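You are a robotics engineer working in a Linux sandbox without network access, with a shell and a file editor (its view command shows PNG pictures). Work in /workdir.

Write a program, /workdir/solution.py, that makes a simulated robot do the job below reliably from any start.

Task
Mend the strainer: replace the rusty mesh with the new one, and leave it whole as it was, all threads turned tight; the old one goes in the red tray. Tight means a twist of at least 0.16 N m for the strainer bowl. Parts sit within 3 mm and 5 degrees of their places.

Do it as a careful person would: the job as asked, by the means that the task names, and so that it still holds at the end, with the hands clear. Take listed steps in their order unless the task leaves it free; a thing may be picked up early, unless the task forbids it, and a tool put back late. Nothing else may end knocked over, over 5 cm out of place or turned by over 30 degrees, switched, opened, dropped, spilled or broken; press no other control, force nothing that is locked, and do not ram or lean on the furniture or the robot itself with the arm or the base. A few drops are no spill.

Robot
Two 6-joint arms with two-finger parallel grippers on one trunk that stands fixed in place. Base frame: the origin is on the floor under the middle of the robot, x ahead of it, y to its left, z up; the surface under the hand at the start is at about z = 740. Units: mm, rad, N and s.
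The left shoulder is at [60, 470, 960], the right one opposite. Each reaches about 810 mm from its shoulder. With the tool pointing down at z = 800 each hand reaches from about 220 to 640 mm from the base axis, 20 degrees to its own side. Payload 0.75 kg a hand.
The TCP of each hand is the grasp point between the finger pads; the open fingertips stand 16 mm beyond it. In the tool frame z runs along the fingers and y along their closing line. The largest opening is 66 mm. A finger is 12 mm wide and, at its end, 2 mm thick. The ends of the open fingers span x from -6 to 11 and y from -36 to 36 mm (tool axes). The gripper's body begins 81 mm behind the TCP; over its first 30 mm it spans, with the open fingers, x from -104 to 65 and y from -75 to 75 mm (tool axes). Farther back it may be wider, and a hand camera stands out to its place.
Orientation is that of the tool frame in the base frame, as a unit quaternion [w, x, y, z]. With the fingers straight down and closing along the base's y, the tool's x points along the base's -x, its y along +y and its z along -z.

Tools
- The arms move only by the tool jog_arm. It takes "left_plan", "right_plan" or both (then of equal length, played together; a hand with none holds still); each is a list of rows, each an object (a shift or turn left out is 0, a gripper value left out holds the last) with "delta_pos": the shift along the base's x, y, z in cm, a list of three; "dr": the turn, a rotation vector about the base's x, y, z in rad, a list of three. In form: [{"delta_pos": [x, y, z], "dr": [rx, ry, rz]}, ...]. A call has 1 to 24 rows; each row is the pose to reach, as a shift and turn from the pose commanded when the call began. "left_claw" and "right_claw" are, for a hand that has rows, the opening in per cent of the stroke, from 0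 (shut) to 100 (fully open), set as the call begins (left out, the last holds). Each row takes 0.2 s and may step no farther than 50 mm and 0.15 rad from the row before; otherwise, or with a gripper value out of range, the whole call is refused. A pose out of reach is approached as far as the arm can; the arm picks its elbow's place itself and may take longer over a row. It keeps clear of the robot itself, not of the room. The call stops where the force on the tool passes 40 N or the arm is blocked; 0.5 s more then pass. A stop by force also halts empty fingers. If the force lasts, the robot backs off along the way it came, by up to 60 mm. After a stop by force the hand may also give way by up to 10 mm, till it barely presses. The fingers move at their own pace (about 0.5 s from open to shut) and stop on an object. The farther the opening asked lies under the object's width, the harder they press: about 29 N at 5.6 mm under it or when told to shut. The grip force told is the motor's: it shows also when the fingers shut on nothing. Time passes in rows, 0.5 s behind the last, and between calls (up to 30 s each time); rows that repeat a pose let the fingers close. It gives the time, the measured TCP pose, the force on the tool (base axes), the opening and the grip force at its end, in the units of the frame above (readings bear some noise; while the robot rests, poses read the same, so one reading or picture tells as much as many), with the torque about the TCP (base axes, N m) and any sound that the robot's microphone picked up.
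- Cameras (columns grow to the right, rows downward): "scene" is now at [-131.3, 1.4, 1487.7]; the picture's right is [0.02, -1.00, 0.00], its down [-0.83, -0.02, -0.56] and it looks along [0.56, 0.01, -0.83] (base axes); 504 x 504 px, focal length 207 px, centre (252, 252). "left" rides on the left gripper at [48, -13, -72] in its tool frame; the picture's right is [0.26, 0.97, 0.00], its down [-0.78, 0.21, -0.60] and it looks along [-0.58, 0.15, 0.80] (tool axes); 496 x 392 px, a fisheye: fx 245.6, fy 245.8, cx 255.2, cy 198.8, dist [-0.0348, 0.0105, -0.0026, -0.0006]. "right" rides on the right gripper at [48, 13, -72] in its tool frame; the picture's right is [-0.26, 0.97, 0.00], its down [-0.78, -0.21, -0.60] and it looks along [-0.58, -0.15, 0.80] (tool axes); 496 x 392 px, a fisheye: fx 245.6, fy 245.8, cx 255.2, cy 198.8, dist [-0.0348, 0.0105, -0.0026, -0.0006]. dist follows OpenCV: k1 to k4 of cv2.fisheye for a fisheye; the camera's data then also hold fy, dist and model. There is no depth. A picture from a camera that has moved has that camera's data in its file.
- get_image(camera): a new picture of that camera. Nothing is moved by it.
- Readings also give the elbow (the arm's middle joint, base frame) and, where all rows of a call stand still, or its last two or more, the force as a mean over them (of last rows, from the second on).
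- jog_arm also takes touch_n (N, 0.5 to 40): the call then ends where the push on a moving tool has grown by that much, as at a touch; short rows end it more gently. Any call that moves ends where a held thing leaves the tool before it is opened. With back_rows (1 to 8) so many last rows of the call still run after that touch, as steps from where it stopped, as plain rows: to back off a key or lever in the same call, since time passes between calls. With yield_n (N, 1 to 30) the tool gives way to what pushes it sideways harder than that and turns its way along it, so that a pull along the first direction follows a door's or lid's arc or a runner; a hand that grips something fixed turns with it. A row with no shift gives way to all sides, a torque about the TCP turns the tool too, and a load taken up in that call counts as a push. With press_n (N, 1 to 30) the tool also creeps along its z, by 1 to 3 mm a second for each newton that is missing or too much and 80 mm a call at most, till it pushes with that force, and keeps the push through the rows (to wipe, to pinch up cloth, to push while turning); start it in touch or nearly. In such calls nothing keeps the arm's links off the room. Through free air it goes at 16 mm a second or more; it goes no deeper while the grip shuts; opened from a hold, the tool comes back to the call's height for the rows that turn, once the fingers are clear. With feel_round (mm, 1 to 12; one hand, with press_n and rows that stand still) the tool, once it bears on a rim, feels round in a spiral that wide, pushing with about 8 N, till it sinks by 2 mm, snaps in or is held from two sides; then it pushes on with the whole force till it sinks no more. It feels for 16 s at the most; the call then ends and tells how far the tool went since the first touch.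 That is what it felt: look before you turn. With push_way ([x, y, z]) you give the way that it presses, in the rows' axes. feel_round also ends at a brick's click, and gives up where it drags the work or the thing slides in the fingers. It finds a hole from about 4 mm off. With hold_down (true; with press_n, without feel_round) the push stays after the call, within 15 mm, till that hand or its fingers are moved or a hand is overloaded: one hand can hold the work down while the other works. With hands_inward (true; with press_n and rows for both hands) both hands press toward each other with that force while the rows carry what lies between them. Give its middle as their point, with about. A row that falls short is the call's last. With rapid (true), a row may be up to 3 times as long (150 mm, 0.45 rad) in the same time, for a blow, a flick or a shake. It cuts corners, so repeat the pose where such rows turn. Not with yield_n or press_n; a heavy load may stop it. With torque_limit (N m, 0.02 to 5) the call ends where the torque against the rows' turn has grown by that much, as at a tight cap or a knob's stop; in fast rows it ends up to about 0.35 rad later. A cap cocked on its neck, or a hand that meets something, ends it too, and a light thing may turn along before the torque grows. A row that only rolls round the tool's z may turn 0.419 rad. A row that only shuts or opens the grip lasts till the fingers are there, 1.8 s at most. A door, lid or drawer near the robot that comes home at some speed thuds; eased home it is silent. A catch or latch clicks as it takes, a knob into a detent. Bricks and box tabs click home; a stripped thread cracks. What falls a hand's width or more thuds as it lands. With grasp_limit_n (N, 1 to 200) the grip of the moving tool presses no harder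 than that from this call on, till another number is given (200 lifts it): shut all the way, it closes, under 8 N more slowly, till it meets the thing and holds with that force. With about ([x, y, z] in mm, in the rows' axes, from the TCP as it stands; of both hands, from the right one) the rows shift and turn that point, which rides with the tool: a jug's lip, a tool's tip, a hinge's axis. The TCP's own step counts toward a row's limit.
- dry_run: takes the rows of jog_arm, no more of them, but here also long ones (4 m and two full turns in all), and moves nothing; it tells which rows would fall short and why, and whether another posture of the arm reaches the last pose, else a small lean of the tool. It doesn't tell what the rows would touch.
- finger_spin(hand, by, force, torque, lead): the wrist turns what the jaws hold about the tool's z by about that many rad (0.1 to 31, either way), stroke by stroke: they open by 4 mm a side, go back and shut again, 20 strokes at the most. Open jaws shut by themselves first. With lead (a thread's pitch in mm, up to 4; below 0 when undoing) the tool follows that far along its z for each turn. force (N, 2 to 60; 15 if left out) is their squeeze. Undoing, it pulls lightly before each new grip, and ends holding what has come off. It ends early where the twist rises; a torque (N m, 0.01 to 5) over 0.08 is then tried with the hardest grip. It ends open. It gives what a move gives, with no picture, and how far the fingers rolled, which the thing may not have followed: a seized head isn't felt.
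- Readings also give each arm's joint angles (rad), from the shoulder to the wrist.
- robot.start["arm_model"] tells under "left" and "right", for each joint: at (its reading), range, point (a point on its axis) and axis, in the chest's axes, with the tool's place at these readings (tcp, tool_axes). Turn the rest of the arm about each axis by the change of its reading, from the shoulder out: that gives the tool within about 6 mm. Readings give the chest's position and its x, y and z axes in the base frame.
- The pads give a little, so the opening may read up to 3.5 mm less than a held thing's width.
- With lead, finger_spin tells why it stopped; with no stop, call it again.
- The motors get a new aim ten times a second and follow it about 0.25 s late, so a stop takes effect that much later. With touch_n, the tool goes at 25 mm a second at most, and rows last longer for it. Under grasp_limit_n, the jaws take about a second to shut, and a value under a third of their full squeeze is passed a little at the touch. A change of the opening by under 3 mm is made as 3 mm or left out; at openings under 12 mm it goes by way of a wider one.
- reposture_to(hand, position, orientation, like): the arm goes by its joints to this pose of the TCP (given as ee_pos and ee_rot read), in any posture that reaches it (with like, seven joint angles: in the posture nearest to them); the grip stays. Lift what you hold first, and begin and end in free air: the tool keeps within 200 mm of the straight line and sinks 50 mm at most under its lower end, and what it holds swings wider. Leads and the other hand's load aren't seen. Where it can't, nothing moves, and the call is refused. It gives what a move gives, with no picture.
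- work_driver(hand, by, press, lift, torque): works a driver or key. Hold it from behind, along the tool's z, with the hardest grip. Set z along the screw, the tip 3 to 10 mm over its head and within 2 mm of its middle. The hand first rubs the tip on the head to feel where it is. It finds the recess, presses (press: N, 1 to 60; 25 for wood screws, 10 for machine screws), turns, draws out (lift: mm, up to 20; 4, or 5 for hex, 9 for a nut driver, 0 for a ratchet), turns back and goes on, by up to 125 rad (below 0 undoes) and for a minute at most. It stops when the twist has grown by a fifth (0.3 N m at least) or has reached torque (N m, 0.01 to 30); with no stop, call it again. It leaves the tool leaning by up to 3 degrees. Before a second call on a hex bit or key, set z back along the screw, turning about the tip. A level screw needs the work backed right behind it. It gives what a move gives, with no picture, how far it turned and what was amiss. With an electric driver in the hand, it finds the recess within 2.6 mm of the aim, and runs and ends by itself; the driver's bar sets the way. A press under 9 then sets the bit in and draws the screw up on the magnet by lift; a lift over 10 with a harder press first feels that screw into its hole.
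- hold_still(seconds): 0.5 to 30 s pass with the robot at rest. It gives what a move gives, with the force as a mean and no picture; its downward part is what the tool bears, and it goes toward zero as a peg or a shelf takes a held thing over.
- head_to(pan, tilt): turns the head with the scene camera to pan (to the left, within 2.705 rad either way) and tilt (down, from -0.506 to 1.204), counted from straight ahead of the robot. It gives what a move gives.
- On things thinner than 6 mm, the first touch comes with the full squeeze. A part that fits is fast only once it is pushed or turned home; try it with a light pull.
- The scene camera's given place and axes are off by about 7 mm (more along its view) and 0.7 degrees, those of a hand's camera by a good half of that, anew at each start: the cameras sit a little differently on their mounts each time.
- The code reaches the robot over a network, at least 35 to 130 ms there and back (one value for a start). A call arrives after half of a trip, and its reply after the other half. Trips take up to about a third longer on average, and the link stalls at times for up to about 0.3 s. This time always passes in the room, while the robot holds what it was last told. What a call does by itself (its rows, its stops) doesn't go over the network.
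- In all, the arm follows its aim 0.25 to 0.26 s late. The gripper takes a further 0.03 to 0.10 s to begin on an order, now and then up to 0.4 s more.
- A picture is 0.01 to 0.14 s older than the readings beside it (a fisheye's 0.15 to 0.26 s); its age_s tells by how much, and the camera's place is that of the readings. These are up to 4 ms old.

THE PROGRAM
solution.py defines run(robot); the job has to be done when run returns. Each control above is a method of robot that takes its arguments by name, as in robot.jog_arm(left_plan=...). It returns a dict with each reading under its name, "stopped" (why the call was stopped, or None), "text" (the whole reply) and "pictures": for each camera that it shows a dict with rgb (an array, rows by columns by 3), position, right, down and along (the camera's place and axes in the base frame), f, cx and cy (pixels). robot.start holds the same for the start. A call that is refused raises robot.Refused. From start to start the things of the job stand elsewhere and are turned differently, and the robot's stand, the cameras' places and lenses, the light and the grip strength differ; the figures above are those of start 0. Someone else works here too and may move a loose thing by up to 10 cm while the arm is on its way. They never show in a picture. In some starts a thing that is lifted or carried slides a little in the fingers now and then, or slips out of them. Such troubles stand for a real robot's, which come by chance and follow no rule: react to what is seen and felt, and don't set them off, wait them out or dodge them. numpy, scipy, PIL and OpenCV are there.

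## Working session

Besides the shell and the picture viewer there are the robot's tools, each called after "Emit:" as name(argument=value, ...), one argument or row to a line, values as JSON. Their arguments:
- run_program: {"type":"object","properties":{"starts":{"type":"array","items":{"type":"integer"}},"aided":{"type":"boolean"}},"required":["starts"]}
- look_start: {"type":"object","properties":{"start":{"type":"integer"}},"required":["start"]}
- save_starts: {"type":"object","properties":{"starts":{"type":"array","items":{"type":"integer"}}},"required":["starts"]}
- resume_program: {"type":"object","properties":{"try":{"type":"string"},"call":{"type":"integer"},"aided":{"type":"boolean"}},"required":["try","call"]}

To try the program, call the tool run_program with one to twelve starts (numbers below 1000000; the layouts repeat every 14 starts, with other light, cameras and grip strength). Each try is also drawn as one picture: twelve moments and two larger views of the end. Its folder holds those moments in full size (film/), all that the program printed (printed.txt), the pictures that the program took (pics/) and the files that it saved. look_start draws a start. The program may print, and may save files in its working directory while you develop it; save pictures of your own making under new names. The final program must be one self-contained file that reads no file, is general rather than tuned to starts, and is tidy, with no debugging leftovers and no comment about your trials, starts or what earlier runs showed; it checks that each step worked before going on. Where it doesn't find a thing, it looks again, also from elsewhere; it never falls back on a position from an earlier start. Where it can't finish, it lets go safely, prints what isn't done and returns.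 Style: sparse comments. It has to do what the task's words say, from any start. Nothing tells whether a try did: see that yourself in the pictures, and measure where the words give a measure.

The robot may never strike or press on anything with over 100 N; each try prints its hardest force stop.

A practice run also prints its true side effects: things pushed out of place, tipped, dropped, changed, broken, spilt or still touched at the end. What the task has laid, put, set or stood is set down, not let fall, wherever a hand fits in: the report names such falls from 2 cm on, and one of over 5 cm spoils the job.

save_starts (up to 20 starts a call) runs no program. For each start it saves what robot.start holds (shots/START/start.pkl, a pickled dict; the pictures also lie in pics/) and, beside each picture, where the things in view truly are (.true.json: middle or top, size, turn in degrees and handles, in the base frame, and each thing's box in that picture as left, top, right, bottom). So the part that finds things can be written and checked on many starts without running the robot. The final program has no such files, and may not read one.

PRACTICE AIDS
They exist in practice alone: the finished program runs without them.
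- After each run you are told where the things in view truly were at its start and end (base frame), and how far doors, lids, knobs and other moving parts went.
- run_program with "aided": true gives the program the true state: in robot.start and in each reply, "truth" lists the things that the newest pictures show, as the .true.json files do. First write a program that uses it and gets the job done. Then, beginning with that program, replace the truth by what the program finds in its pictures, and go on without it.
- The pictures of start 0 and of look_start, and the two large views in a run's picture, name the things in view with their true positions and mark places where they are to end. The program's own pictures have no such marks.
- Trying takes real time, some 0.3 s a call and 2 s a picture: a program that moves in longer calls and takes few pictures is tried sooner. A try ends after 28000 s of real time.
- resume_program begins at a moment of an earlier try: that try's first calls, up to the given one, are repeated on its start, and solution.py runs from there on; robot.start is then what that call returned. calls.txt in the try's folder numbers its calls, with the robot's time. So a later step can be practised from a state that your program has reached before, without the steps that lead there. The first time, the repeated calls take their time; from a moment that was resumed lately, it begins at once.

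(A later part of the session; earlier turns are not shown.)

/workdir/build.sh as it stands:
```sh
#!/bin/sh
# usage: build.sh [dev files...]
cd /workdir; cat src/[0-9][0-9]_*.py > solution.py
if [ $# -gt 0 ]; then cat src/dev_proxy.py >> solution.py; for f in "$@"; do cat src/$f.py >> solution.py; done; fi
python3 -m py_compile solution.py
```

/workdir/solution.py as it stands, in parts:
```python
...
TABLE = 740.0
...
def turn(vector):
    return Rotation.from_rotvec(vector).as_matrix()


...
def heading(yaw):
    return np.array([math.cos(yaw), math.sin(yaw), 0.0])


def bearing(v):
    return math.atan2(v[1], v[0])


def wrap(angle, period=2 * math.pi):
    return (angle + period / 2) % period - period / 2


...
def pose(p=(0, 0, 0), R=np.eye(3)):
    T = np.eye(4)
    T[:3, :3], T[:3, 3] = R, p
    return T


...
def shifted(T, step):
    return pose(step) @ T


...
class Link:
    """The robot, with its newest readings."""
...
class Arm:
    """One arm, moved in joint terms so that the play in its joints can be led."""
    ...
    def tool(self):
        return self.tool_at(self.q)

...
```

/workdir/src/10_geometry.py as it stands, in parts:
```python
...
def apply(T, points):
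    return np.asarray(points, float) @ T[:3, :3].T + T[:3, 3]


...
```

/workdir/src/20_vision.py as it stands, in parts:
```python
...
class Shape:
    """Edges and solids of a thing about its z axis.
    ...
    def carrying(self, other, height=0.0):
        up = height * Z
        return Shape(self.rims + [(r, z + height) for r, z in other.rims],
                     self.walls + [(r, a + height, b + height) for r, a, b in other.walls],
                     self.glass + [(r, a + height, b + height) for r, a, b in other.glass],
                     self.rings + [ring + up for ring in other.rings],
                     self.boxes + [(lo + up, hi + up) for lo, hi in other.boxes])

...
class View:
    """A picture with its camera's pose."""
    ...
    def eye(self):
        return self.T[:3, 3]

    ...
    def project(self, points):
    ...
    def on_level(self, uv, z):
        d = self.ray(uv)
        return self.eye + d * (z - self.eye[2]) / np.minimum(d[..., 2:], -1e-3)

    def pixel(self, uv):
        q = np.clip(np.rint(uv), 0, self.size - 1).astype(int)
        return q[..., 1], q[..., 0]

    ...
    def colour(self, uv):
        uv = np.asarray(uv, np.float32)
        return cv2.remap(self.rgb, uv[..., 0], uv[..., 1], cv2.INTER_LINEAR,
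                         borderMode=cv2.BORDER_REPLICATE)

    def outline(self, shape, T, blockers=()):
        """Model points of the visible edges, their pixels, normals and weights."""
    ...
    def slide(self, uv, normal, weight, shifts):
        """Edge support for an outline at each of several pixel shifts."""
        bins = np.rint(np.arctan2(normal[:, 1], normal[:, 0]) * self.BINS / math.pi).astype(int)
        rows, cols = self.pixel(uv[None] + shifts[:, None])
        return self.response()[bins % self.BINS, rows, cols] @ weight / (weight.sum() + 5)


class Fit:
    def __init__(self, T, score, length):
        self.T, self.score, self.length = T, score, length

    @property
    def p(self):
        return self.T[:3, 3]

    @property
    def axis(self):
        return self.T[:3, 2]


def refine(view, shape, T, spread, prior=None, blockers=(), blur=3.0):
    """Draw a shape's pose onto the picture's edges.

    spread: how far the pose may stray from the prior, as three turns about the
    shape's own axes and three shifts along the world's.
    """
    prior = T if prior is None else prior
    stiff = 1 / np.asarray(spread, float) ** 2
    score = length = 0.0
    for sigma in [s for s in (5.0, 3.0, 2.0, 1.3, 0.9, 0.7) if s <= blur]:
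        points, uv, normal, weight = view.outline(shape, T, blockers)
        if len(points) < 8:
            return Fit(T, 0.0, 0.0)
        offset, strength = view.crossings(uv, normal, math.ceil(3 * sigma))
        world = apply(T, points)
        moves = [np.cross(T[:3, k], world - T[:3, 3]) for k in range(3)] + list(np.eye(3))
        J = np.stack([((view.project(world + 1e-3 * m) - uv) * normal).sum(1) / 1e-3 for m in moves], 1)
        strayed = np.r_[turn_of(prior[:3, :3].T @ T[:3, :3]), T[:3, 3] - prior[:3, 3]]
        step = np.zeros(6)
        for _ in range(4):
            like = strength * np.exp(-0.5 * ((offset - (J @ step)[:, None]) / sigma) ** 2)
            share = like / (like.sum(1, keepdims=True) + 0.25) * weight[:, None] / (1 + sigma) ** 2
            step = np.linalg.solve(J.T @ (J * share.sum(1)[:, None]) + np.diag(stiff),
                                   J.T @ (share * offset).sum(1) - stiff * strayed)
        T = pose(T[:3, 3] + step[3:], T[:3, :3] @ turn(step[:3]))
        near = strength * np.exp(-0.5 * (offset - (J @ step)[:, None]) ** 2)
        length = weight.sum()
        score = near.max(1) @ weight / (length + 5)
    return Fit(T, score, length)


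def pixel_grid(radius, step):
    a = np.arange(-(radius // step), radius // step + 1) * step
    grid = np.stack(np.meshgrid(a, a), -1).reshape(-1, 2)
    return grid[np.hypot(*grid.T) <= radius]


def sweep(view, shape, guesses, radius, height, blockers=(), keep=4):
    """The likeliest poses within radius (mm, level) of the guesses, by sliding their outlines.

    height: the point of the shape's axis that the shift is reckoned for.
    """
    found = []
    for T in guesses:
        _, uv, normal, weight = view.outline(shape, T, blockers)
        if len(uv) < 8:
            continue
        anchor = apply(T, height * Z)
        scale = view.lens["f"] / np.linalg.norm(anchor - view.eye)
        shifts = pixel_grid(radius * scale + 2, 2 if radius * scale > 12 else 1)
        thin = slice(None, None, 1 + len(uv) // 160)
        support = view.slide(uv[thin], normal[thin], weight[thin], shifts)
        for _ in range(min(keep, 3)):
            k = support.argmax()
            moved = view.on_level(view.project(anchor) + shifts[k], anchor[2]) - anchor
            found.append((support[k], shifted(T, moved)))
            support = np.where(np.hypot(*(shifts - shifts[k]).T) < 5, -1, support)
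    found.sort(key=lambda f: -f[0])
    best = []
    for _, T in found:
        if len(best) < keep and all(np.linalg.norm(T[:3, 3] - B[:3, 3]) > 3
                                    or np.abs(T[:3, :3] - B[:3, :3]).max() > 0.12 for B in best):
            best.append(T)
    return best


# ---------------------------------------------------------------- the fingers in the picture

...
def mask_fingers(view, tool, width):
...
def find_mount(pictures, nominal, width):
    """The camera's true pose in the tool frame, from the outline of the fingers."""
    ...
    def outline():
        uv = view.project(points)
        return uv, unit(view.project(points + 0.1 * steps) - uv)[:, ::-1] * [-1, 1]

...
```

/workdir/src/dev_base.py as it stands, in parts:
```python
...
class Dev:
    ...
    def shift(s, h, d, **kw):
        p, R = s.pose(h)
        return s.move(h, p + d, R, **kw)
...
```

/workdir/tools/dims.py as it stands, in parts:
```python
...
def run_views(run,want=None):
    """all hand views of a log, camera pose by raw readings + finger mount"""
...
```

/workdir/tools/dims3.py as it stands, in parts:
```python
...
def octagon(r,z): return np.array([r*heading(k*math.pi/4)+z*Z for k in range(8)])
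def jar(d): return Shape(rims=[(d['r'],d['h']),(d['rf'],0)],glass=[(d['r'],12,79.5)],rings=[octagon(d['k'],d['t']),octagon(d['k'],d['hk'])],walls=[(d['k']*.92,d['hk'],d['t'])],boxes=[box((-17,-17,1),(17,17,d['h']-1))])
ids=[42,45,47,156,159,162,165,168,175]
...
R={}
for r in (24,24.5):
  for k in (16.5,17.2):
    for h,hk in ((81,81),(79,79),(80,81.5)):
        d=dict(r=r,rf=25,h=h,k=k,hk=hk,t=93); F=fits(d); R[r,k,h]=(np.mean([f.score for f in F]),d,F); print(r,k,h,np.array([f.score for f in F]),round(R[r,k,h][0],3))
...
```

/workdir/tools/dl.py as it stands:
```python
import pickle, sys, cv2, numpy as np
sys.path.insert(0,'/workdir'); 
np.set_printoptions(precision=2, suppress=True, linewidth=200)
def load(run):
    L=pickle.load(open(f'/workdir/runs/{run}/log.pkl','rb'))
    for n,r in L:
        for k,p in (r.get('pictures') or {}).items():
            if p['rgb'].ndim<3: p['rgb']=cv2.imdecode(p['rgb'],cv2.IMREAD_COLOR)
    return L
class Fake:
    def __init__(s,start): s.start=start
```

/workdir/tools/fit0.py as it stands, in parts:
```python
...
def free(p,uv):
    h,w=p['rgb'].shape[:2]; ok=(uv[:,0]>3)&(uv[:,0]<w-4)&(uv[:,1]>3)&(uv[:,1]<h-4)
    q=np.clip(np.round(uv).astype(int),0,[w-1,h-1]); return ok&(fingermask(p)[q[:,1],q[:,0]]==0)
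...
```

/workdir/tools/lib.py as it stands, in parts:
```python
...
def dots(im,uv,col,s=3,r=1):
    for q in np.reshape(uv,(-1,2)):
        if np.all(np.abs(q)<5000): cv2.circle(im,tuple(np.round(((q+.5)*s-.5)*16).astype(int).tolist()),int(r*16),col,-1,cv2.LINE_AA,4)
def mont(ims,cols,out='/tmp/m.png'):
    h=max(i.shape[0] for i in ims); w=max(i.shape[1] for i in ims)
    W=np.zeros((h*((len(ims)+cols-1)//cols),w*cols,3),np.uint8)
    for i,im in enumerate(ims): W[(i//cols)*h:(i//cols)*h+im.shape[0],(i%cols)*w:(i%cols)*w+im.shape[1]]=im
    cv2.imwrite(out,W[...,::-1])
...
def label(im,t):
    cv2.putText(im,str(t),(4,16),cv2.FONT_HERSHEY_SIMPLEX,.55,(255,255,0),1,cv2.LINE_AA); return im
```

View /tmp/m.png

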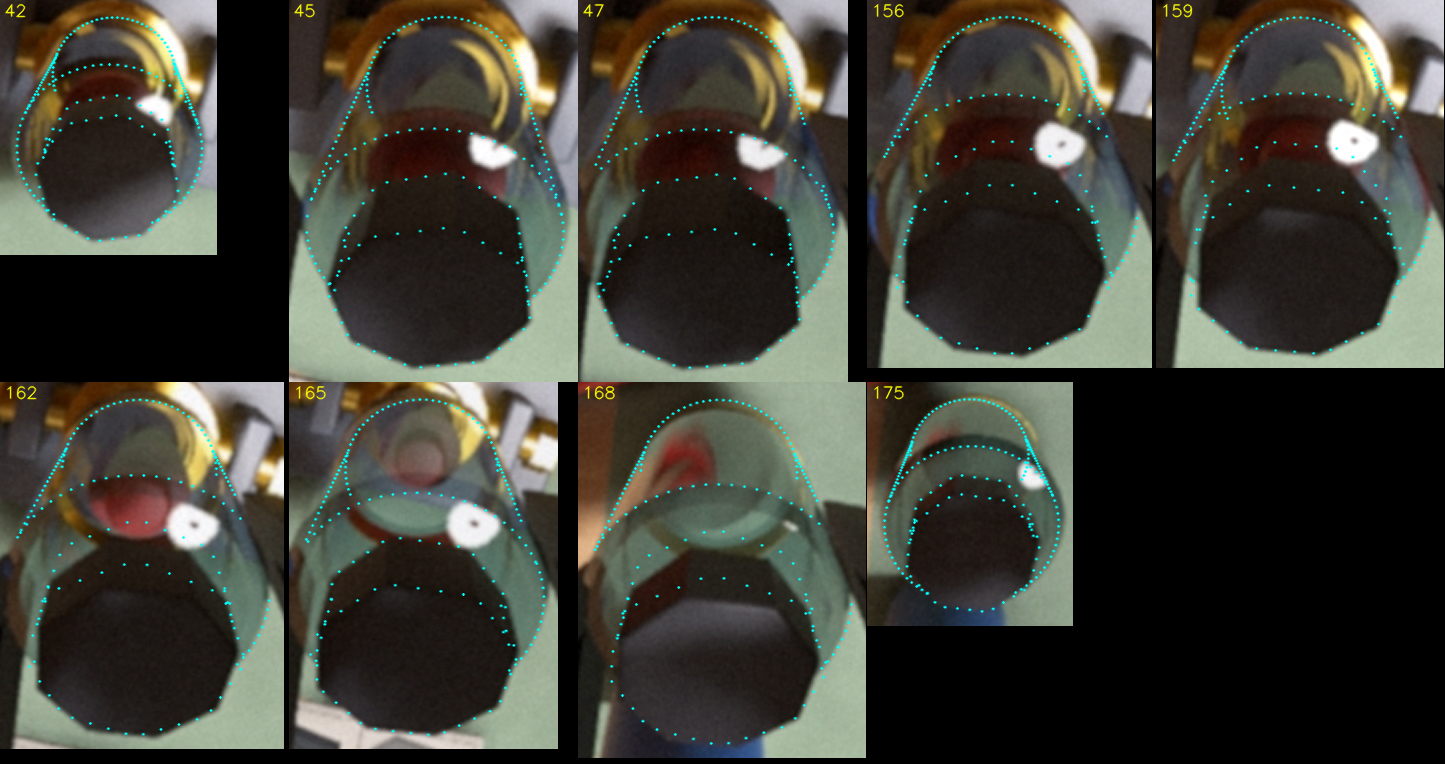

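```bash
cd /workdir && cat > /tmp/a.py <<'E'
import sys; sys.path.insert(0,'/workdir/tools')
from dims import *
V,arms=run_views('011_start0',[47,165,168,175]); ims=[]
print(arms['right'].mount[:3,3])
for i,d in ((168,50),(175,100),(47,50)):
    v=V[i]; e=arms['right'].mount[:3,3]
    a=np.arange(-25,40,.1); b=np.arange(-27,27,.1); P=np.stack(np.broadcast_arrays(-a[::-1,None]*-1,b[None],e[2]+d),-1)
    im=(255*(v.colour(v.project(apply(v.tool,P)))/255).clip(0,1)**.55).astype(np.uint8)
    for x in range(-20,40,5):
        for y in range(-25,26,5): dots(im,np.array([(y+27)*10,(39.9-x)*10]),(0,255,255) if x or y else (255,0,0),1,1)
    ims.append(label(im,i))
mont(ims,3)
E
python3 /tmp/a.py
```

```text
[ 48.76  14.62 -76.99]
```

View /tmp/m.png

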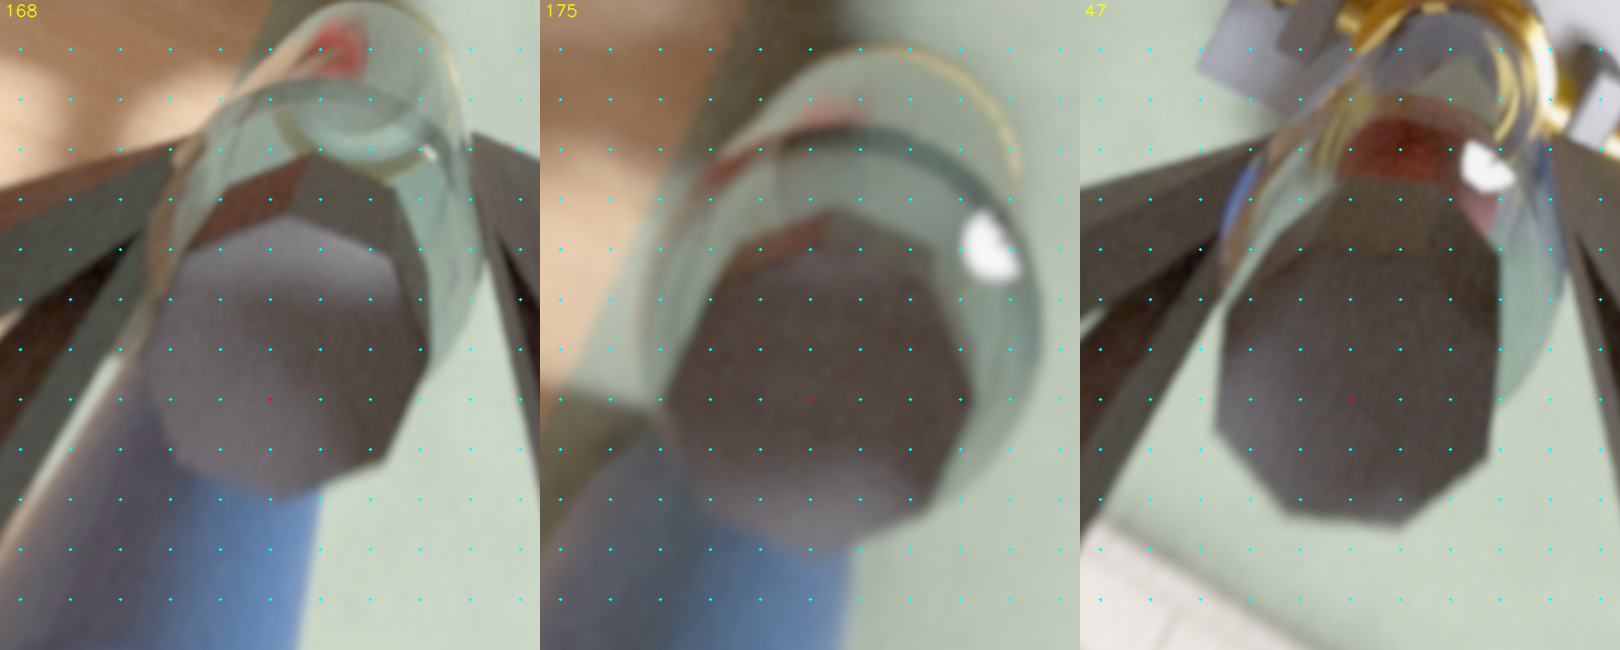

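```bash
cd /workdir && python3 - <<'E'
s=open('tools/dims3.py').read()
s=s.replace("glass=[(d['r'],12,79.5)]","glass=[(d['r'],12,73.5)]").replace("for r in (24,24.5):","for r in (24.5,):").replace("for k in (16.5,17.2):","for k in (15.6,):").replace("((81,81),(79,79),(80,81.5))","((75,80.4),(76.5,80.4),(74,80))")
open('tools/dims3.py','w').write(s)
E
python3 tools/dims3.py
```

```text
24.5 15.6 75 [0.6  0.58 0.55 0.59 0.57 0.59 0.61 0.64 0.67] 0.602
24.5 15.6 76.5 [0.56 0.56 0.57 0.6  0.56 0.58 0.62 0.6  0.63] 0.588
24.5 15.6 74 [0.62 0.57 0.54 0.6  0.58 0.61 0.61 0.64 0.7 ] 0.607
r=24.96(0.03) h=74.30(0.03) k=16.37(0.02) hk=79.37(0.04)
42 0.71 [  0.83   1.13 113.32] [ -0.1   -0.11 -57.3 ] [ 0.67  0.97 26.32]
45 0.66 [-2.71  0.44 69.93] [  0.21  -1.13 -57.28] [ -2.39  -1.27 -17.06]
47 0.65 [-2.63  1.94 70.14] [  0.04  -1.61 -57.27] [ -2.57  -0.5  -16.83]
156 0.66 [-2.52  0.26 71.92] [  1.08  -0.24 -57.29] [ -0.87  -0.1  -15.07]
159 0.65 [-3.06 -0.74 71.73] [  1.58   0.44 -57.27] [ -0.66  -0.07 -15.23]
162 0.67 [-3.18  0.08 71.9 ] [  1.57  -0.11 -57.27] [ -0.8   -0.09 -15.07]
165 0.68 [-3.49  0.14 71.82] [  1.83  -0.14 -57.27] [ -0.71  -0.07 -15.13]
168 0.71 [ 0.04  0.21 71.44] [ -0.58  -0.2  -57.29] [ -0.84  -0.09 -15.56]
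175 0.78 [ -3.06  -0.3  119.35] [  0.87   0.49 -57.29] [-1.74  0.45 32.36]
```

View /tmp/m.png

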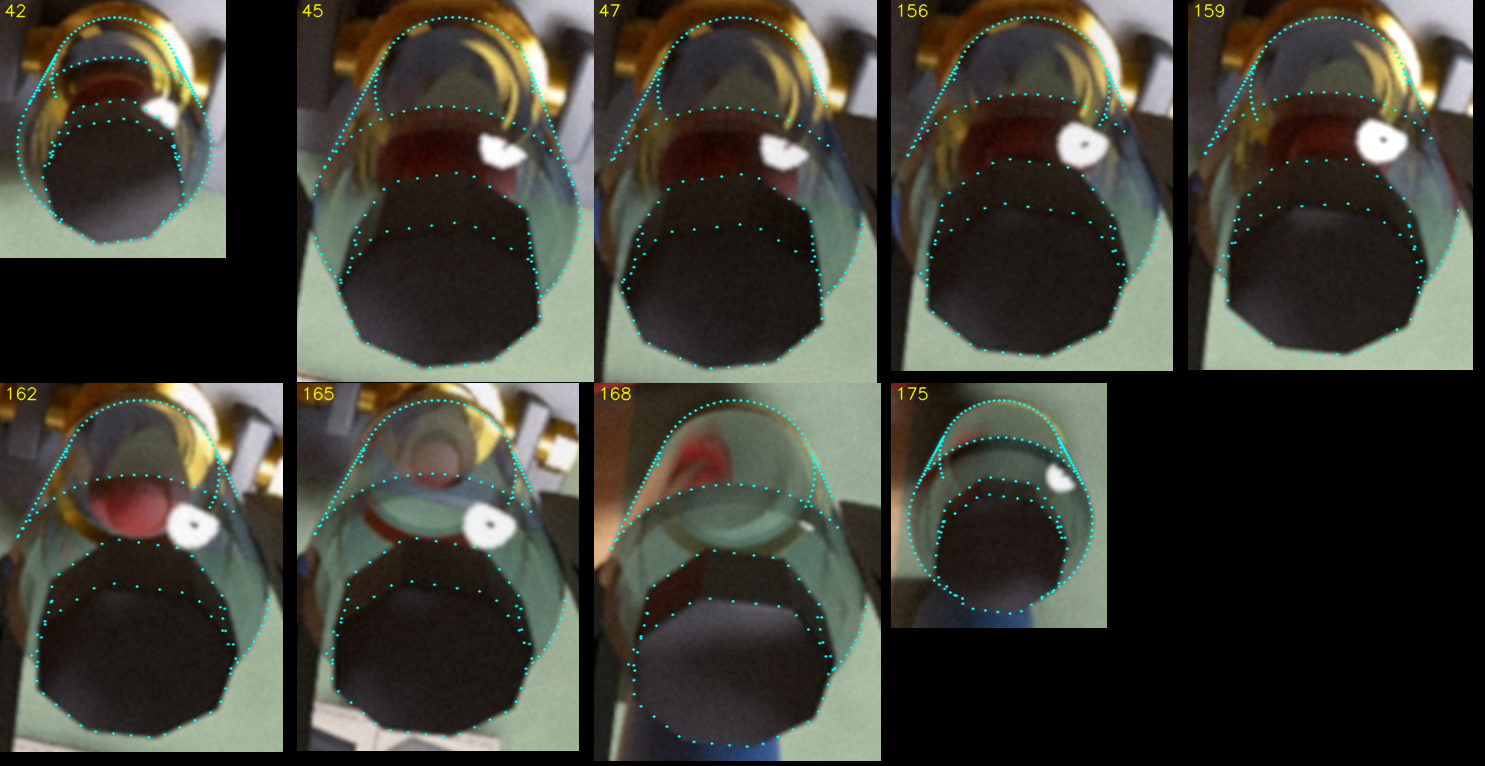

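```bash
cd /workdir && cat > /tmp/a.py <<'E'
import sys; sys.path.insert(0,'/workdir/tools')
from dims import *
L=load('011_start0')
ims=[]
for i in (157,162,165,168):
    im=L[i][1]['pictures']['right']['rgb'][65:265,175:330]
    im=cv2.resize(np.ascontiguousarray((255*(im/255)**.7).astype(np.uint8)),None,fx=2.5,fy=2.5,interpolation=cv2.INTER_CUBIC)
    for y in range(0,500,25): dots(im,np.array([[60,y],[190,y],[320,y]]),(0,255,255),1,1)
    ims.append(label(im,i))
mont(ims,4)
for i in range(156,176): print(i,L[i][0],L[i][1].get('right_grip_width'),L[i][1].get('right_finger_force'),L[i][1].get('right_ee_pos'),L[i][1].get('stopped'))
E
python3 /tmp/a.py
```

```text
156 get_image None None None None
157 get_image None None None None
158 jog_arm 49.0 29.6 [434.4, -104.7, 879.9] None
159 get_image None None None None
160 get_image None None None None
161 jog_arm 49.0 28.7 [435.1, -104.4, 909.5] None
162 get_image None None None None
163 get_image None None None None
164 jog_arm 49.0 29.4 [434.5, -104.9, 949.4] None
165 get_image None None None None
166 get_image None None None None
167 jog_arm 49.0 29.6 [494.2, -255.1, 826.7] None
168 get_image None None None None
169 jog_arm 49.0 29.3 [495.4, -254.3, 812.6] None
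170 jog_arm 49.0 29.2 [495.3, -254.7, 810.9] None
171 jog_arm 49.0 29.0 [495.5, -254.6, 810.8] None
172 jog_arm 49.0 29.1 [495.6, -254.5, 810.7] None
173 jog_arm 66.0 0.1 [495.7, -254.8, 810.7] None
174 jog_arm 66.0 0.1 [494.8, -255.1, 858.1] None
175 get_image None None None None
```

View /tmp/m.png

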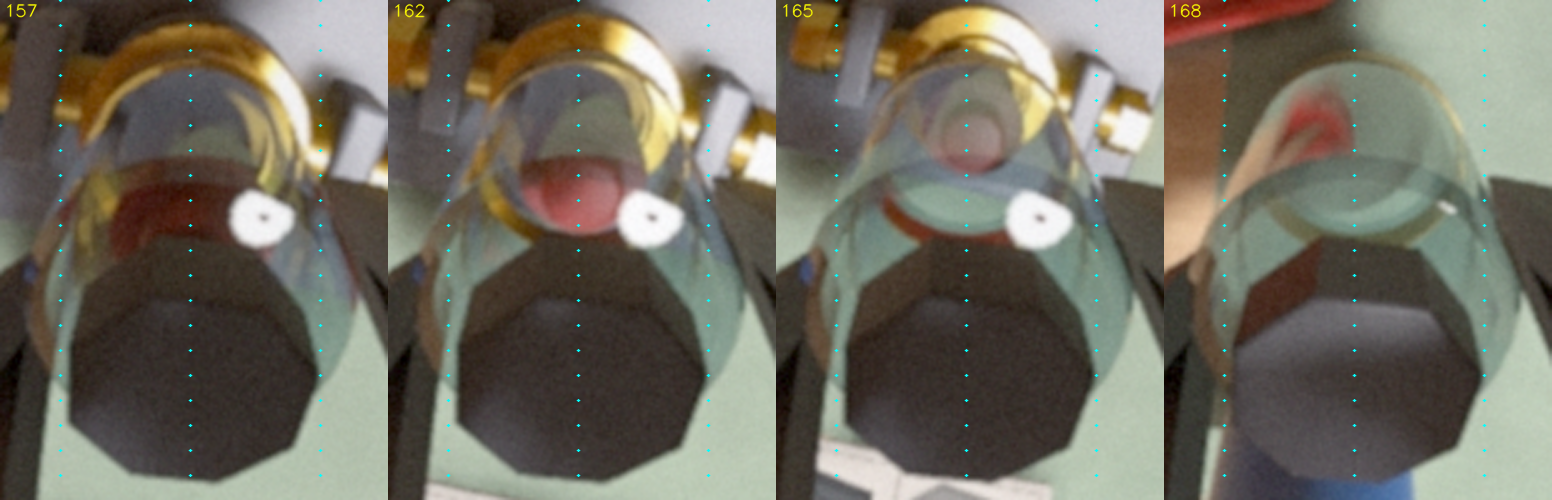

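```bash
cd /workdir
cat > /tmp/a.py <<'E'
import sys; sys.path.insert(0,'/workdir/tools'); sys.path.insert(0,'/workdir')
import json,pickle,numpy as np,cv2,glob
from lib import mont,label
from solution import *
ims=[]; seen=set()
for d in sorted(glob.glob('shots/*'),key=lambda s:int(s[6:])):
    s=int(d[6:]); st=pickle.load(open(d+'/start.pkl','rb'))
    for c in ('left','right','scene'):
        for t in json.load(open(f'{d}/pics/000_{c}.true.json'))['things']:
            if t['name'] in('leaflet','teal t-shirt','banded pack of pillowcases') and (s%14,t['name']) not in seen: seen.add((s%14,t['name'])); print(s,t)
            if t['name']=='new mesh' and c!='right' and 'box' in t:
                b=t['box']; u,v=(b[0]+b[2])//2,(b[1]+b[3])//2; h=32 if c=='left' else 14
                im=cv2.getRectSubPix(np.ascontiguousarray(st['pictures'][c]['rgb']),(2*h,2*h),(u,v))
                ims.append(label(cv2.resize(im,(128,128),interpolation=cv2.INTER_CUBIC),f'{s}{c[0]}'))
mont(ims,12)
m=st['arm_model']['right']; print(m['range'],np.round(m['point']))
E
python3 /tmp/a.py
```

```text
4 {'name': 'teal t-shirt', 'centre': [690.0, -513.0, 770.0], 'corners': [[585.0, -546.0, 744.0], [703.0, -589.0, 804.0], [785.0, -511.0, 766.0], [648.0, -417.0, 745.0]], 'top_z': 840.0, 'own_corners': [[636.0, -529.0, 741.0], [648.0, -467.0, 741.0], [672.0, -417.0, 741.0], [735.0, -531.0, 741.0]], 'lies_open': 0.21, 'neck': [678.0, -462.0, 773.0], 'box': [55, 217, 65, 237]}
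4 {'name': 'banded pack of pillowcases', 'centre': [278.0, -786.0, 967.0], 'size': [216.0, 170.0, 35.0], 'yaw': 179.0, 'tilt': 0, 'foot_top_z': [950.0, 985.0]}
4 {'name': 'leaflet', 'centre': [648.0, 69.0, 873.0], 'size': [420.0, 193.0, 265.0], 'yaw': -109.0, 'tilt': 0, 'foot_top_z': [740.0, 1005.0], 'box': [96, 178, 327, 373]}
6 {'name': 'leaflet', 'centre': [750.0, 11.0, 873.0], 'size': [420.0, 193.0, 265.0], 'yaw': -93.0, 'tilt': 0, 'foot_top_z': [740.0, 1005.0], 'box': [69, 220, 287, 387]}
11 {'name': 'leaflet', 'centre': [687.0, -45.0, 873.0], 'size': [420.0, 193.0, 265.0], 'yaw': -76.0, 'tilt': 0, 'foot_top_z': [740.0, 1005.0], 'box': [35, 192, 249, 380]}
12 {'name': 'leaflet', 'centre': [650.0, 7.0, 873.0], 'size': [420.0, 193.0, 265.0], 'yaw': -84.0, 'tilt': 0, 'foot_top_z': [740.0, 1005.0], 'box': [58, 185, 291, 376]}
16 {'name': 'leaflet', 'centre': [736.0, -58.0, 873.0], 'size': [420.0, 193.0, 265.0], 'yaw': -91.0, 'tilt': 0, 'foot_top_z': [740.0, 1005.0], 'box': [67, 221, 240, 400]}
17 {'name': 'leaflet', 'centre': [745.0, 1.0, 873.0], 'size': [420.0, 193.0, 265.0], 'yaw': -96.0, 'tilt': 0, 'foot_top_z': [740.0, 1005.0], 'box': [20, 212, 244, 400]}
1007 {'name': 'leaflet', 'centre': [784.0, -172.0, 873.0], 'size': [420.0, 193.0, 265.0], 'yaw': -109.0, 'tilt': 0, 'foot_top_z': [740.0, 1005.0], 'box': [41, 231, 234, 385]}
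[[-3.05433, 3.05433], [-1.81514, 1.22173], [0.0, 0.0], [0.03491, 3.10669], [-3.05433, 3.05433], [-1.8326, 2.19911], [-3.05433, 3.05433]] [[  60. -470.  -48.]
 [  60. -470.    0.]
 [  60. -470.    0.]
 [ 119. -400.  292.]
 [ 246. -247.  311.]
 [ 310. -170.  320.]
 [ 309. -172.  216.]]
```

View /tmp/m.png

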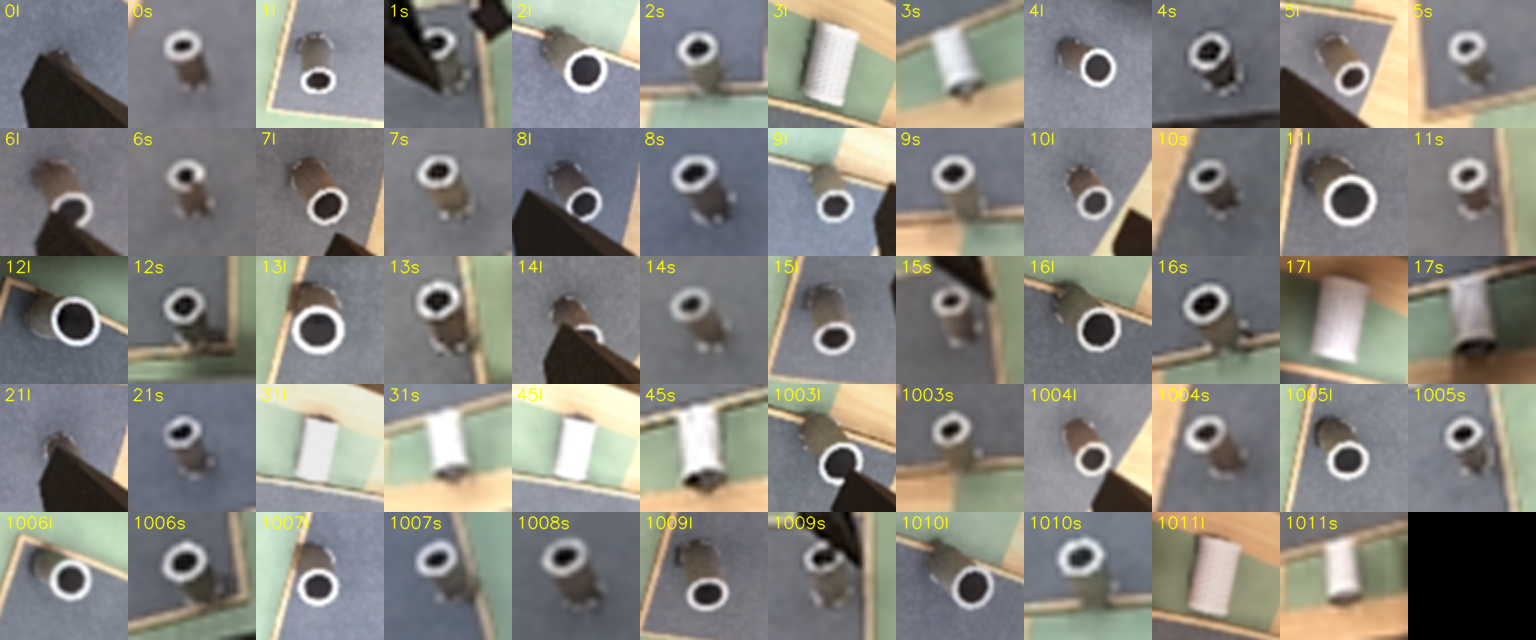

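```bash
cd /workdir && python3 - <<'E'
s=open('src/20_vision.py').read()
a=s.index('def sweep('); b=s.index('# ---------------------------------------------------------------- the fingers')
new='''def sweep(view, thing, guesses, radius, blockers=(), tint=None, keep=4):
    """The likeliest poses within radius (mm, level) of the guesses, by sliding their outlines."""
    found = []
    for T in guesses:
        _, uv, normal, weight = view.outline(thing.shape, T, blockers)
        if len(uv) < 8:
            continue
        marks = apply(T, thing.marks)
        anchor = marks.mean(0)
        scale = view.lens["f"] / np.linalg.norm(anchor - view.eye)
        shifts = pixel_grid(radius * scale + 2, 2 if radius * scale > 12 else 1)
        thin = slice(None, None, 1 + len(uv) // 160)
        support = view.slide(uv[thin], normal[thin], weight[thin], shifts)
        if tint is not None:
            support = support * view.tinted(tint, marks, shifts)
        for _ in range(3 if len(guesses) < 20 else 1):
            k = support.argmax()
            moved = view.on_level(view.project(anchor) + shifts[k], anchor[2]) - anchor
            found.append((support[k], shifted(T, moved)))
            support = np.where(np.hypot(*(shifts - shifts[k]).T) < 5, -1, support)
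    found.sort(key=lambda f: -f[0])
    best = []
    for _, T in found:
        if len(best) < keep and all(np.linalg.norm(T[:3, 3] - B[:3, 3]) > 3
                                    or np.abs(T[:3, :3] - B[:3, :3]).max() > 0.12 for B in best):
            best.append(T)
    return best


def polish(view, thing, guesses, spread, blockers=()):
    fits = [refine(view, thing.shape, T, spread, blockers=blockers, blur=5) for T in guesses]
    if not fits:
        return Fit(np.eye(4), 0.0)
    best = max(fits, key=lambda fit: fit.score)
    return refine(view, thing.shape, best.T, spread, blockers=blockers, blur=2)


def track(view, thing, T, radius=8.0, blockers=(), lean=0.05):
    """A thing's pose, where it is known to within about radius."""
    guesses = [shifted(T @ pose(R=turn(yaw * Z)), dz * Z)
               for yaw in thing.turns for dz in ((-10, 0, 10) if radius > 12 else (0,))]
    spread = [lean, lean, thing.spin, 10, 10, 8]
    return polish(view, thing, sweep(view, thing, guesses, radius, blockers, keep=3 + len(thing.turns)), spread, blockers)


def search(view, thing, centre, radius, blockers=()):
    """A thing's pose anywhere on the table within radius of centre, in any way that it can rest."""
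    tint = cv2.GaussianBlur((thing.tint(view.rgb) * view.open).astype(np.float32), (0, 0), 0.6)
    pixels = np.argwhere(tint > 0.5)[:, ::-1]
    guesses = []
    for rest in thing.rests:
        anchor = apply(rest, thing.marks.mean(0))
        spots = view.on_level(pixels, anchor[2])[:, :2]
        spots = spots[np.hypot(*(spots - centre[:2]).T) < radius]
        guesses += [shifted(rest, np.r_[40 * cell - anchor[:2], 0]) for cell in np.unique(np.rint(spots / 40), axis=0)]
    fits = [polish(view, thing, [T], [0.04, 0.04, thing.spin, 10, 10, 6] if T[2, 2] > 0.9 else
                   [0.2, 0.02, thing.spin, 10, 10, 6], blockers)
            for T in sweep(view, thing, guesses, 30, blockers, tint, keep=10)]
    for fit in fits:
        fit.score *= min(1.0, 0.3 + view.tinted(tint, apply(fit.T, thing.marks), np.zeros((1, 2)))[0])
    return max(fits, key=lambda fit: fit.score, default=Fit(np.eye(4), 0.0))


def blue(rgb):
    r, g, b = cv2.split(rgb)
    return (b > 1.7 * r + 5) & (b > 1.2 * g)


def red(rgb):
    r, g, b = cv2.split(rgb)
    return (r > 1.55 * g + 8) & (g < 1.3 * b + 8)


def white(rgb):
    low = rgb.min(2)
    ground = cv2.morphologyEx(low, cv2.MORPH_OPEN, np.ones((61, 61), np.uint8))
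    ground = np.maximum(ground, cv2.medianBlur(low.astype(np.uint8), 61))
    return (low > 0.72 * rgb.max(2)) & (low > 1.15 * ground + 4)


def dark(rgb):
    high = rgb.max(2)
    return high < 0.55 * np.percentile(high, 75)


def anything(rgb):
    return np.ones(rgb.shape[:2], bool)


'''
s=s[:a]+new+s[b:]
s=s.replace('''

class Fit:
    def __init__(self, T, score, length):
        self.T, self.score, self.length = T, score, length
''','''
    def tinted(self, tint, marks, shifts):
        """How well the better half of the marks fall on the tint, at each pixel shift."""
        values = tint[self.pixel(self.project(marks)[None] + shifts[:, None])]
        return np.sort(values, 1)[:, len(marks) // 2:].mean(1)


class Fit:
    def __init__(self, T, score):
        self.T, self.score = T, score
''').replace("return Fit(T, 0.0, 0.0)","return Fit(T, 0.0)").replace("""        length = weight.sum()
        score = near.max(1) @ weight / (length + 5)
    return Fit(T, score, length)""","""        score = near.max(1) @ weight / (weight.sum() + 5)
    return Fit(T, score)""").replace("score = length = 0.0","score = 0.0")
open('src/20_vision.py','w').write(s)
E
mkdir -p old && cp src/30_shapes.py old/30_shapes_v1.py && cat > src/30_shapes.py <<'E'


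# ---------------------------------------------------------------- the things (mm, from each one's foot)

def rectangle(a, b, z, x=0.0):
    return np.array([[x + a, b, z], [x - a, b, z], [x - a, -b, z], [x + a, -b, z]], float)


def octagon(r, z):
    return np.array([r * heading(k * math.pi / 4) + z * Z for k in range(8)])


def box(low, high):
    return np.array(low, float), np.array(high, float)


def on_axis(z0, z1):
    return np.outer(np.linspace(z0, z1, 8), Z)


def standing(period=0.0):
    """Poses upright on the table, through one period of the thing's turn."""
    return [pose(TABLE * Z, turn(yaw * Z)) for yaw in np.arange(0, period + 0.01, 0.2)]


def lying(radius, pitch=0.0, period=2 * math.pi):
    """Poses on its side, with the thing's x pointing up."""
    return [pose((TABLE + radius) * Z, turn(yaw * Z) @ turn((pitch - math.pi / 2) * Y))
            for yaw in np.arange(0, period, math.pi / 8)]


class Thing:
    """marks: points that show its tint; rests: the ways in which it can rest on the table."""

    def __init__(self, name, shape, tint, marks, rests, radius, height, turns=(0.0,), spin=1e-3):
        self.name, self.shape, self.tint, self.marks, self.rests = name, shape, tint, marks, rests
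        self.radius, self.height, self.turns, self.spin = radius, height, turns, spin
        self.T = None


class Part(Thing):
    """A part of the strainer.

    seat, entry, clear: its foot's height on the head when home, where it begins to fit, and when free.
    hold: the height on it that the fingertips reach down to; width: its width there.
    """

    def __init__(self, *thing, seat, entry, clear, hold, width, **options):
        super().__init__(*thing, **options)
        self.seat, self.entry, self.clear, self.hold, self.width = seat, entry, clear, hold, width


SEAT = 58.0
BODY = Shape(rims=[(31, SEAT), (31, 24.5)], walls=[(31, 24.5, SEAT)],
             rings=[rectangle(84.6, 59.5, 16), rectangle(85, 60, 0),
                    rectangle(6.1, 21, 51, 46.7), rectangle(6.1, 21, 51, -46.7)],
             boxes=[box((-84.6, -59.5, 0), (84.6, 59.5, 16)), box((-58, -9, 28), (58, 9, 46)),
                    box((56, -13, 24), (75, 13, 50)), box((-75, -13, 24), (-56, 13, 50)),
                    box((40.6, -21, 0), (52.8, 21, 51)), box((-52.8, -21, 0), (-40.6, 21, 51))])
BARE = BODY.carrying(Shape(rims=[(20.8, SEAT), (20.1, 67), (11, 68.3), (3.96, 119)],
                           walls=[(11, SEAT, 68.3), (3.96, 68.3, 119)], glass=[(20.1, SEAT, 67)]))
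TUBE = Shape(rims=[(15, 52.3), (11.55, 52.3), (15, 0)], walls=[(14.4, 0, 52.3)])
HAT = Shape(rims=[(15.05, 4.2), (15.05, 0), (8.7, 4.2), (8.3, 17)], walls=[(15.05, 0, 4.2), (8.7, 4.2, 16)])
JAR = Shape(rims=[(25, 74.3), (25, 12), (25, 0)], walls=[(15, 79.4, 93), (22.5, 0.5, 73)], glass=[(25, 0, 74.3)],
            rings=[octagon(16.3, 93), octagon(16.3, 79.4)])
SLEEVE = Shape(rims=[(29, 0), (29, 97.5), (27, 101), (10.4, 101), (10.3, 116)],
               walls=[(29, 0, 97.5), (10.4, 101, 115)], boxes=[box((-19, -19, 90), (19, 19, 101))])
DISH = Shape(rings=[rectangle(65, 55, 30), rectangle(61, 51, 30)])


def mesh(name, tint):
    return Part(name, TUBE, tint, np.r_[octagon(13.3, 52.3), on_axis(10, 42)],
                standing() + lying(15, period=math.pi), 15, 52.3,
                seat=SEAT, entry=68.3, clear=119, hold=34, width=28.8)


def keeper():
    return Part("keeper", HAT, red, on_axis(3, 14), standing() + lying(13.5, -0.47), 15, 17,
                seat=110.3, entry=119, clear=119, hold=6.5, width=16.6)


def bowl():
    return Part("bowl", JAR, dark, on_axis(82, 91), standing(0.7) + lying(25), 25, 93, turns=(-0.26, 0, 0.26),
                spin=0.15, seat=SEAT, entry=67, clear=128, hold=50, width=48.8)


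def cover():
    return Part("cover", SLEEVE, blue, on_axis(20, 95), standing() + lying(29), 29, 116,
                seat=SEAT, entry=132.3, clear=151, hold=106, width=20.4)


def tray():
    return Thing("tray", DISH, red, np.r_[rectangle(45, 35, 18), rectangle(25, 20, 18)], standing(math.pi),
                 85, 30, spin=0.15)


def head(stack):
    """The head as it looks with these parts on it."""
    shape, top, tint, marks = BARE, 119, anything, on_axis(30, 90)
    for part in stack:
        top = max(top, part.seat + part.height)
        if part.shape is SLEEVE:
            shape, tint, marks = BODY.carrying(SLEEVE, SEAT), blue, part.marks + SEAT * Z
        elif part.shape is JAR:
            shape = BODY.carrying(Shape(JAR.rims[:1], JAR.walls, JAR.glass), SEAT)
        else:
            shape = shape.carrying(part.shape, part.seat)
    return Thing("head", shape, tint, marks, standing(math.pi), 104, top, spin=0.1)
E
./build.sh && cat > tools/t4.py <<'E'
import sys; sys.path.insert(0,'/workdir/tools')
from dl import *
import json,glob,time
from solution import *
for d in sorted(glob.glob('shots/*'),key=lambda s:int(s[6:])):
    st=pickle.load(open(d+'/start.pkl','rb')); T={}
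    for c in ('left','right','scene'):
        for t in json.load(open(f'{d}/pics/000_{c}.true.json'))['things']: T[t['name']]=t
    v=View(st['pictures']['scene']); out=d[6:].rjust(5)
    for th,n in ((head([cover()]),'strainer head'),(tray(),'red tray'),(mesh('n',white),'new mesh')):
        t0=time.time(); f=search(v,th,np.array([400,0,0.]),560 if n!='new mesh' else 330)
        c=apply(f.T,th.height/2*Z); e=c[:2]-T[n]['centre'][:2]
        out+=' | %s %.2f %5.0f %5.0f z%4.0f y%4.0f %.1fs'%(n[-4:],f.score,*e,f.p[2]-740,wrap(math.degrees(bearing(f.T[:3,0]))-T[n]['yaw'],180),time.time()-t0)
    link=Link(Fake(st)); A=Arm(link,'left'); A.mount=find_mount([st['pictures']['left']],A.mount,66.)[0]
    v=View(st['pictures']['left'],A.tool@A.mount); mask_fingers(v,A.tool,66.); t0=time.time(); th=mesh('n',white)
    f=search(v,th,np.array([400,200,0.]),260); e=apply(f.T,26*Z)[:2]-T['new mesh']['centre'][:2]
    print(out,'| L %.2f %5.0f %5.0f up%.1f %.1fs'%(f.score,*e,f.axis[2],time.time()-t0),flush=True)
E
python3 tools/t4.py
```

```text
    0 | head 0.82    -1   -10 z  -5 y  -0 1.3s | tray 0.79   -10    -6 z   0 y  -1 0.6s | mesh 0.59   217   -95 z  16 y -19 0.7s | L 0.60  -178  -114 up0.0 0.7s
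    1 | head 0.87    15    -8 z   2 y  -0 1.2s | tray 0.79    -6    -1 z  -4 y  -1 0.6s | mesh 0.68   133    -4 z  18 y -88 0.8s | L 0.69     3    20 up1.0 0.7s
    2 | head 0.86    -5    -2 z   0 y   0 1.0s | tray 0.78   -11    10 z   1 y   2 0.5s | mesh 0.61   413  -222 z  14 y  18 0.8s | L 0.72    10   -15 up1.0 0.6s
    3 | head 0.81     2   -18 z  -8 y  -1 1.0s | tray 0.76   -11    -1 z  -4 y   2 0.5s | mesh 0.64    -0   -21 z  14 y  84 0.9s | L 0.85    14    18 up0.0 0.8s
    4 | head 0.86   -11     7 z  -2 y  -1 1.0s | tray 0.79   -17    11 z   2 y  -1 0.5s | mesh 0.63   392  -302 z  14 y -27 1.0s | L 0.74    13     0 up1.0 0.8s
    5 | head 0.80     5    -5 z  -2 y  -1 0.9s | tray 0.80    -1    -0 z   2 y  -2 0.4s | mesh 0.55   240   -84 z  15 y  20 0.7s | L 0.64    18     8 up1.0 0.5s
    6 | head 0.83     2    -4 z  -2 y  -2 0.9s | tray 0.75    -1     8 z  -2 y   1 0.5s | mesh 0.49   165  -127 z  18 y -32 0.9s | L 0.59   -10    12 up1.0 0.7s
    7 | head 0.87     3    -5 z  -4 y   0 1.0s | tray 0.81    -3    -2 z   2 y  -0 0.6s | mesh 0.64   262   -50 z  15 y -74 0.9s | L 0.74   -14   -15 up1.0 0.6s
    8 | head 0.80    -7     6 z  -1 y   0 1.1s | tray 0.77   -12     7 z   2 y   0 0.5s | mesh 0.62   319   -65 z  17 y -46 0.9s | L 0.71    22     4 up1.0 0.7s
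    9 | head 0.85   -13     2 z  -8 y  -0 1.0s | tray 0.79   -20    12 z   1 y  -0 0.7s | mesh 0.65   217   -91 z  13 y -51 1.0s | L 0.71     5   -13 up1.0 0.7s
   10 | head 0.82    -3    -8 z  -5 y  -2 0.9s | tray 0.78   -16     1 z  -0 y   1 0.4s | mesh 0.61   265   -91 z  17 y  86 0.8s | L 0.65     2    -9 up1.0 0.8s
   11 | head 0.84     3     0 z  -1 y  -0 0.8s | tray 0.75     1    12 z  -0 y   2 0.5s | mesh 0.44   236  -187 z  16 y -79 0.9s | L 0.76   -16    -1 up1.0 0.8s
   12 | head 0.85    -5     2 z  -3 y  -0 1.0s | tray 0.78    -8     2 z  -1 y   0 0.6s | mesh 0.60   386   -75 z  15 y -51 1.0s | L 0.83    -8    -2 up1.0 1.0s
   13 | head 0.87     9     6 z  -6 y   1 1.0s | tray 0.79     5     7 z   0 y   0 0.7s | mesh 0.62   263     4 z  16 y -33 0.9s | L 0.74    11     6 up1.0 0.8s
   14 | head 0.79    12    -4 z  -6 y   1 1.0s | tray 0.78     6     1 z   1 y  -1 0.6s | mesh 0.60   339  -199 z  12 y -22 0.6s | L 0.55   -36  -300 up0.0 0.7s
   15 | head 0.79   -11    -1 z  -2 y   1 0.8s | tray 0.78   -17     4 z  -1 y   0 0.7s | mesh 0.60   115   -51 z  16 y -89 0.8s | L 0.66    -0    16 up1.0 0.7s
   16 | head 0.86    19     1 z  -5 y  -0 1.0s | tray 0.78    15     3 z  -2 y  -1 0.6s | mesh 0.60   305   -94 z  14 y -70 0.8s | L 0.76     9   -15 up1.0 0.6s
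   17 | head 0.86    10     6 z  -6 y  -0 1.1s | tray 0.78     8     8 z  -1 y   1 0.6s | mesh 0.63   330  -450 z  15 y -29 0.9s | L 0.79    11    19 up-0.0 0.9s
   21 | head 0.85    18     9 z  -5 y   1 1.0s | tray 0.78    11    16 z   3 y  -1 0.5s | mesh 0.62   199   -22 z  15 y -71 0.8s | L 0.61  -243  -157 up0.0 0.6s
   31 | head 0.84    -8     0 z  -4 y  -1 1.1s | tray 0.78   -12     3 z  -0 y   1 0.5s | mesh 0.70   -11    -1 z  15 y  87 1.0s | L 0.78    19    22 up-0.0 0.7s
   45 | head 0.84   -12    18 z -10 y   0 1.1s | tray 0.78   -21    28 z  -1 y   2 0.6s | mesh 0.68   -18    14 z  14 y -81 1.1s | L 0.79    19    22 up0.0 0.7s
 1003 | head 0.83    10     1 z  -2 y  -1 1.0s | tray 0.80     3    10 z   2 y  -1 0.6s | mesh 0.65   246   -50 z  16 y -49 0.7s | L 0.79     8   -10 up1.0 0.7s
 1004 | head 0.85    11    -9 z   0 y  -1 0.9s | tray 0.79     6    -1 z  -3 y   1 0.5s | mesh 0.61   287   -80 z  17 y  87 0.7s | L 0.69     1    -8 up1.0 0.8s
 1005 | head 0.85    11    -8 z  -2 y  -2 1.0s | tray 0.78     9     4 z  -1 y   1 0.5s | mesh 0.52   304   -11 z  15 y  78 0.9s | L 0.73   -19    -1 up1.0 0.7s
 1006 | head 0.78    -2    -8 z -10 y  -1 0.9s | tray 0.77   -10     0 z  -1 y  -0 0.6s | mesh 0.61   400  -103 z  16 y -49 1.1s | L 0.73    -8    -5 up1.0 0.7s
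 1007 | head 0.86     1    -4 z  -1 y   0 1.0s | tray 0.79    -1    -8 z  -1 y  -1 0.6s | mesh 0.53   247   -31 z  17 y -31 1.0s | L 0.67    14     7 up1.0 0.7s
 1008 | head 0.82     3    -1 z  -1 y   1 1.0s | tray 0.77    -8    14 z   1 y   1 0.6s | mesh 0.67   252  -195 z  16 y -29 0.8s | L 0.57  -220  -130 up0.0 0.7s
 1009 | head 0.86    -3     0 z  -2 y   0 0.8s | tray 0.78    -8     2 z   1 y   1 0.7s | mesh 0.64   115   -39 z  15 y -88 0.8s | L 0.70     1    16 up1.0 0.5s
 1010 | head 0.84    -4     2 z  -5 y  -0 1.0s | tray 0.76   -10     4 z   0 y  -1 0.5s | mesh 0.60   285   -78 z  14 y -72 0.8s | L 0.75     9   -14 up1.0 0.6s
 1011 | head 0.83     0    -3 z  -1 y  -2 0.7s | tray 0.78    -3    -5 z  -3 y  -0 0.4s | mesh 0.64    -1     0 z  15 y  84 0.7s | L 0.80    15    21 up-0.0 0.6s
```

```bash
cd /workdir && cat > /tmp/a.py <<'E'
import sys; sys.path.insert(0,'/workdir/tools')
from dl import *
from lib import mont,label,dots
from solution import *
ims=[]
for s in (0,14,21,1008,6,17):
    st=pickle.load(open(f'shots/{s}/start.pkl','rb'))
    link=Link(Fake(st)); A=Arm(link,'left'); A.mount=find_mount([st['pictures']['left']],A.mount,66.)[0]
    v=View(st['pictures']['left'],A.tool@A.mount); mask_fingers(v,A.tool,66.); th=mesh('n',white)
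    f=search(v,th,np.array([400,200,0.]),260)
    im=v.lens['rgb'].copy(); t=white(v.rgb)&(v.open>0); im[t]=(im[t]*.6+[100,0,100]).astype(np.uint8)
    dots(im,v.outline(th.shape,f.T)[1],(0,255,255),1,.7); ims.append(label(im,s))
mont(ims,3)
E
python3 /tmp/a.py
```

```text
(no output)
```

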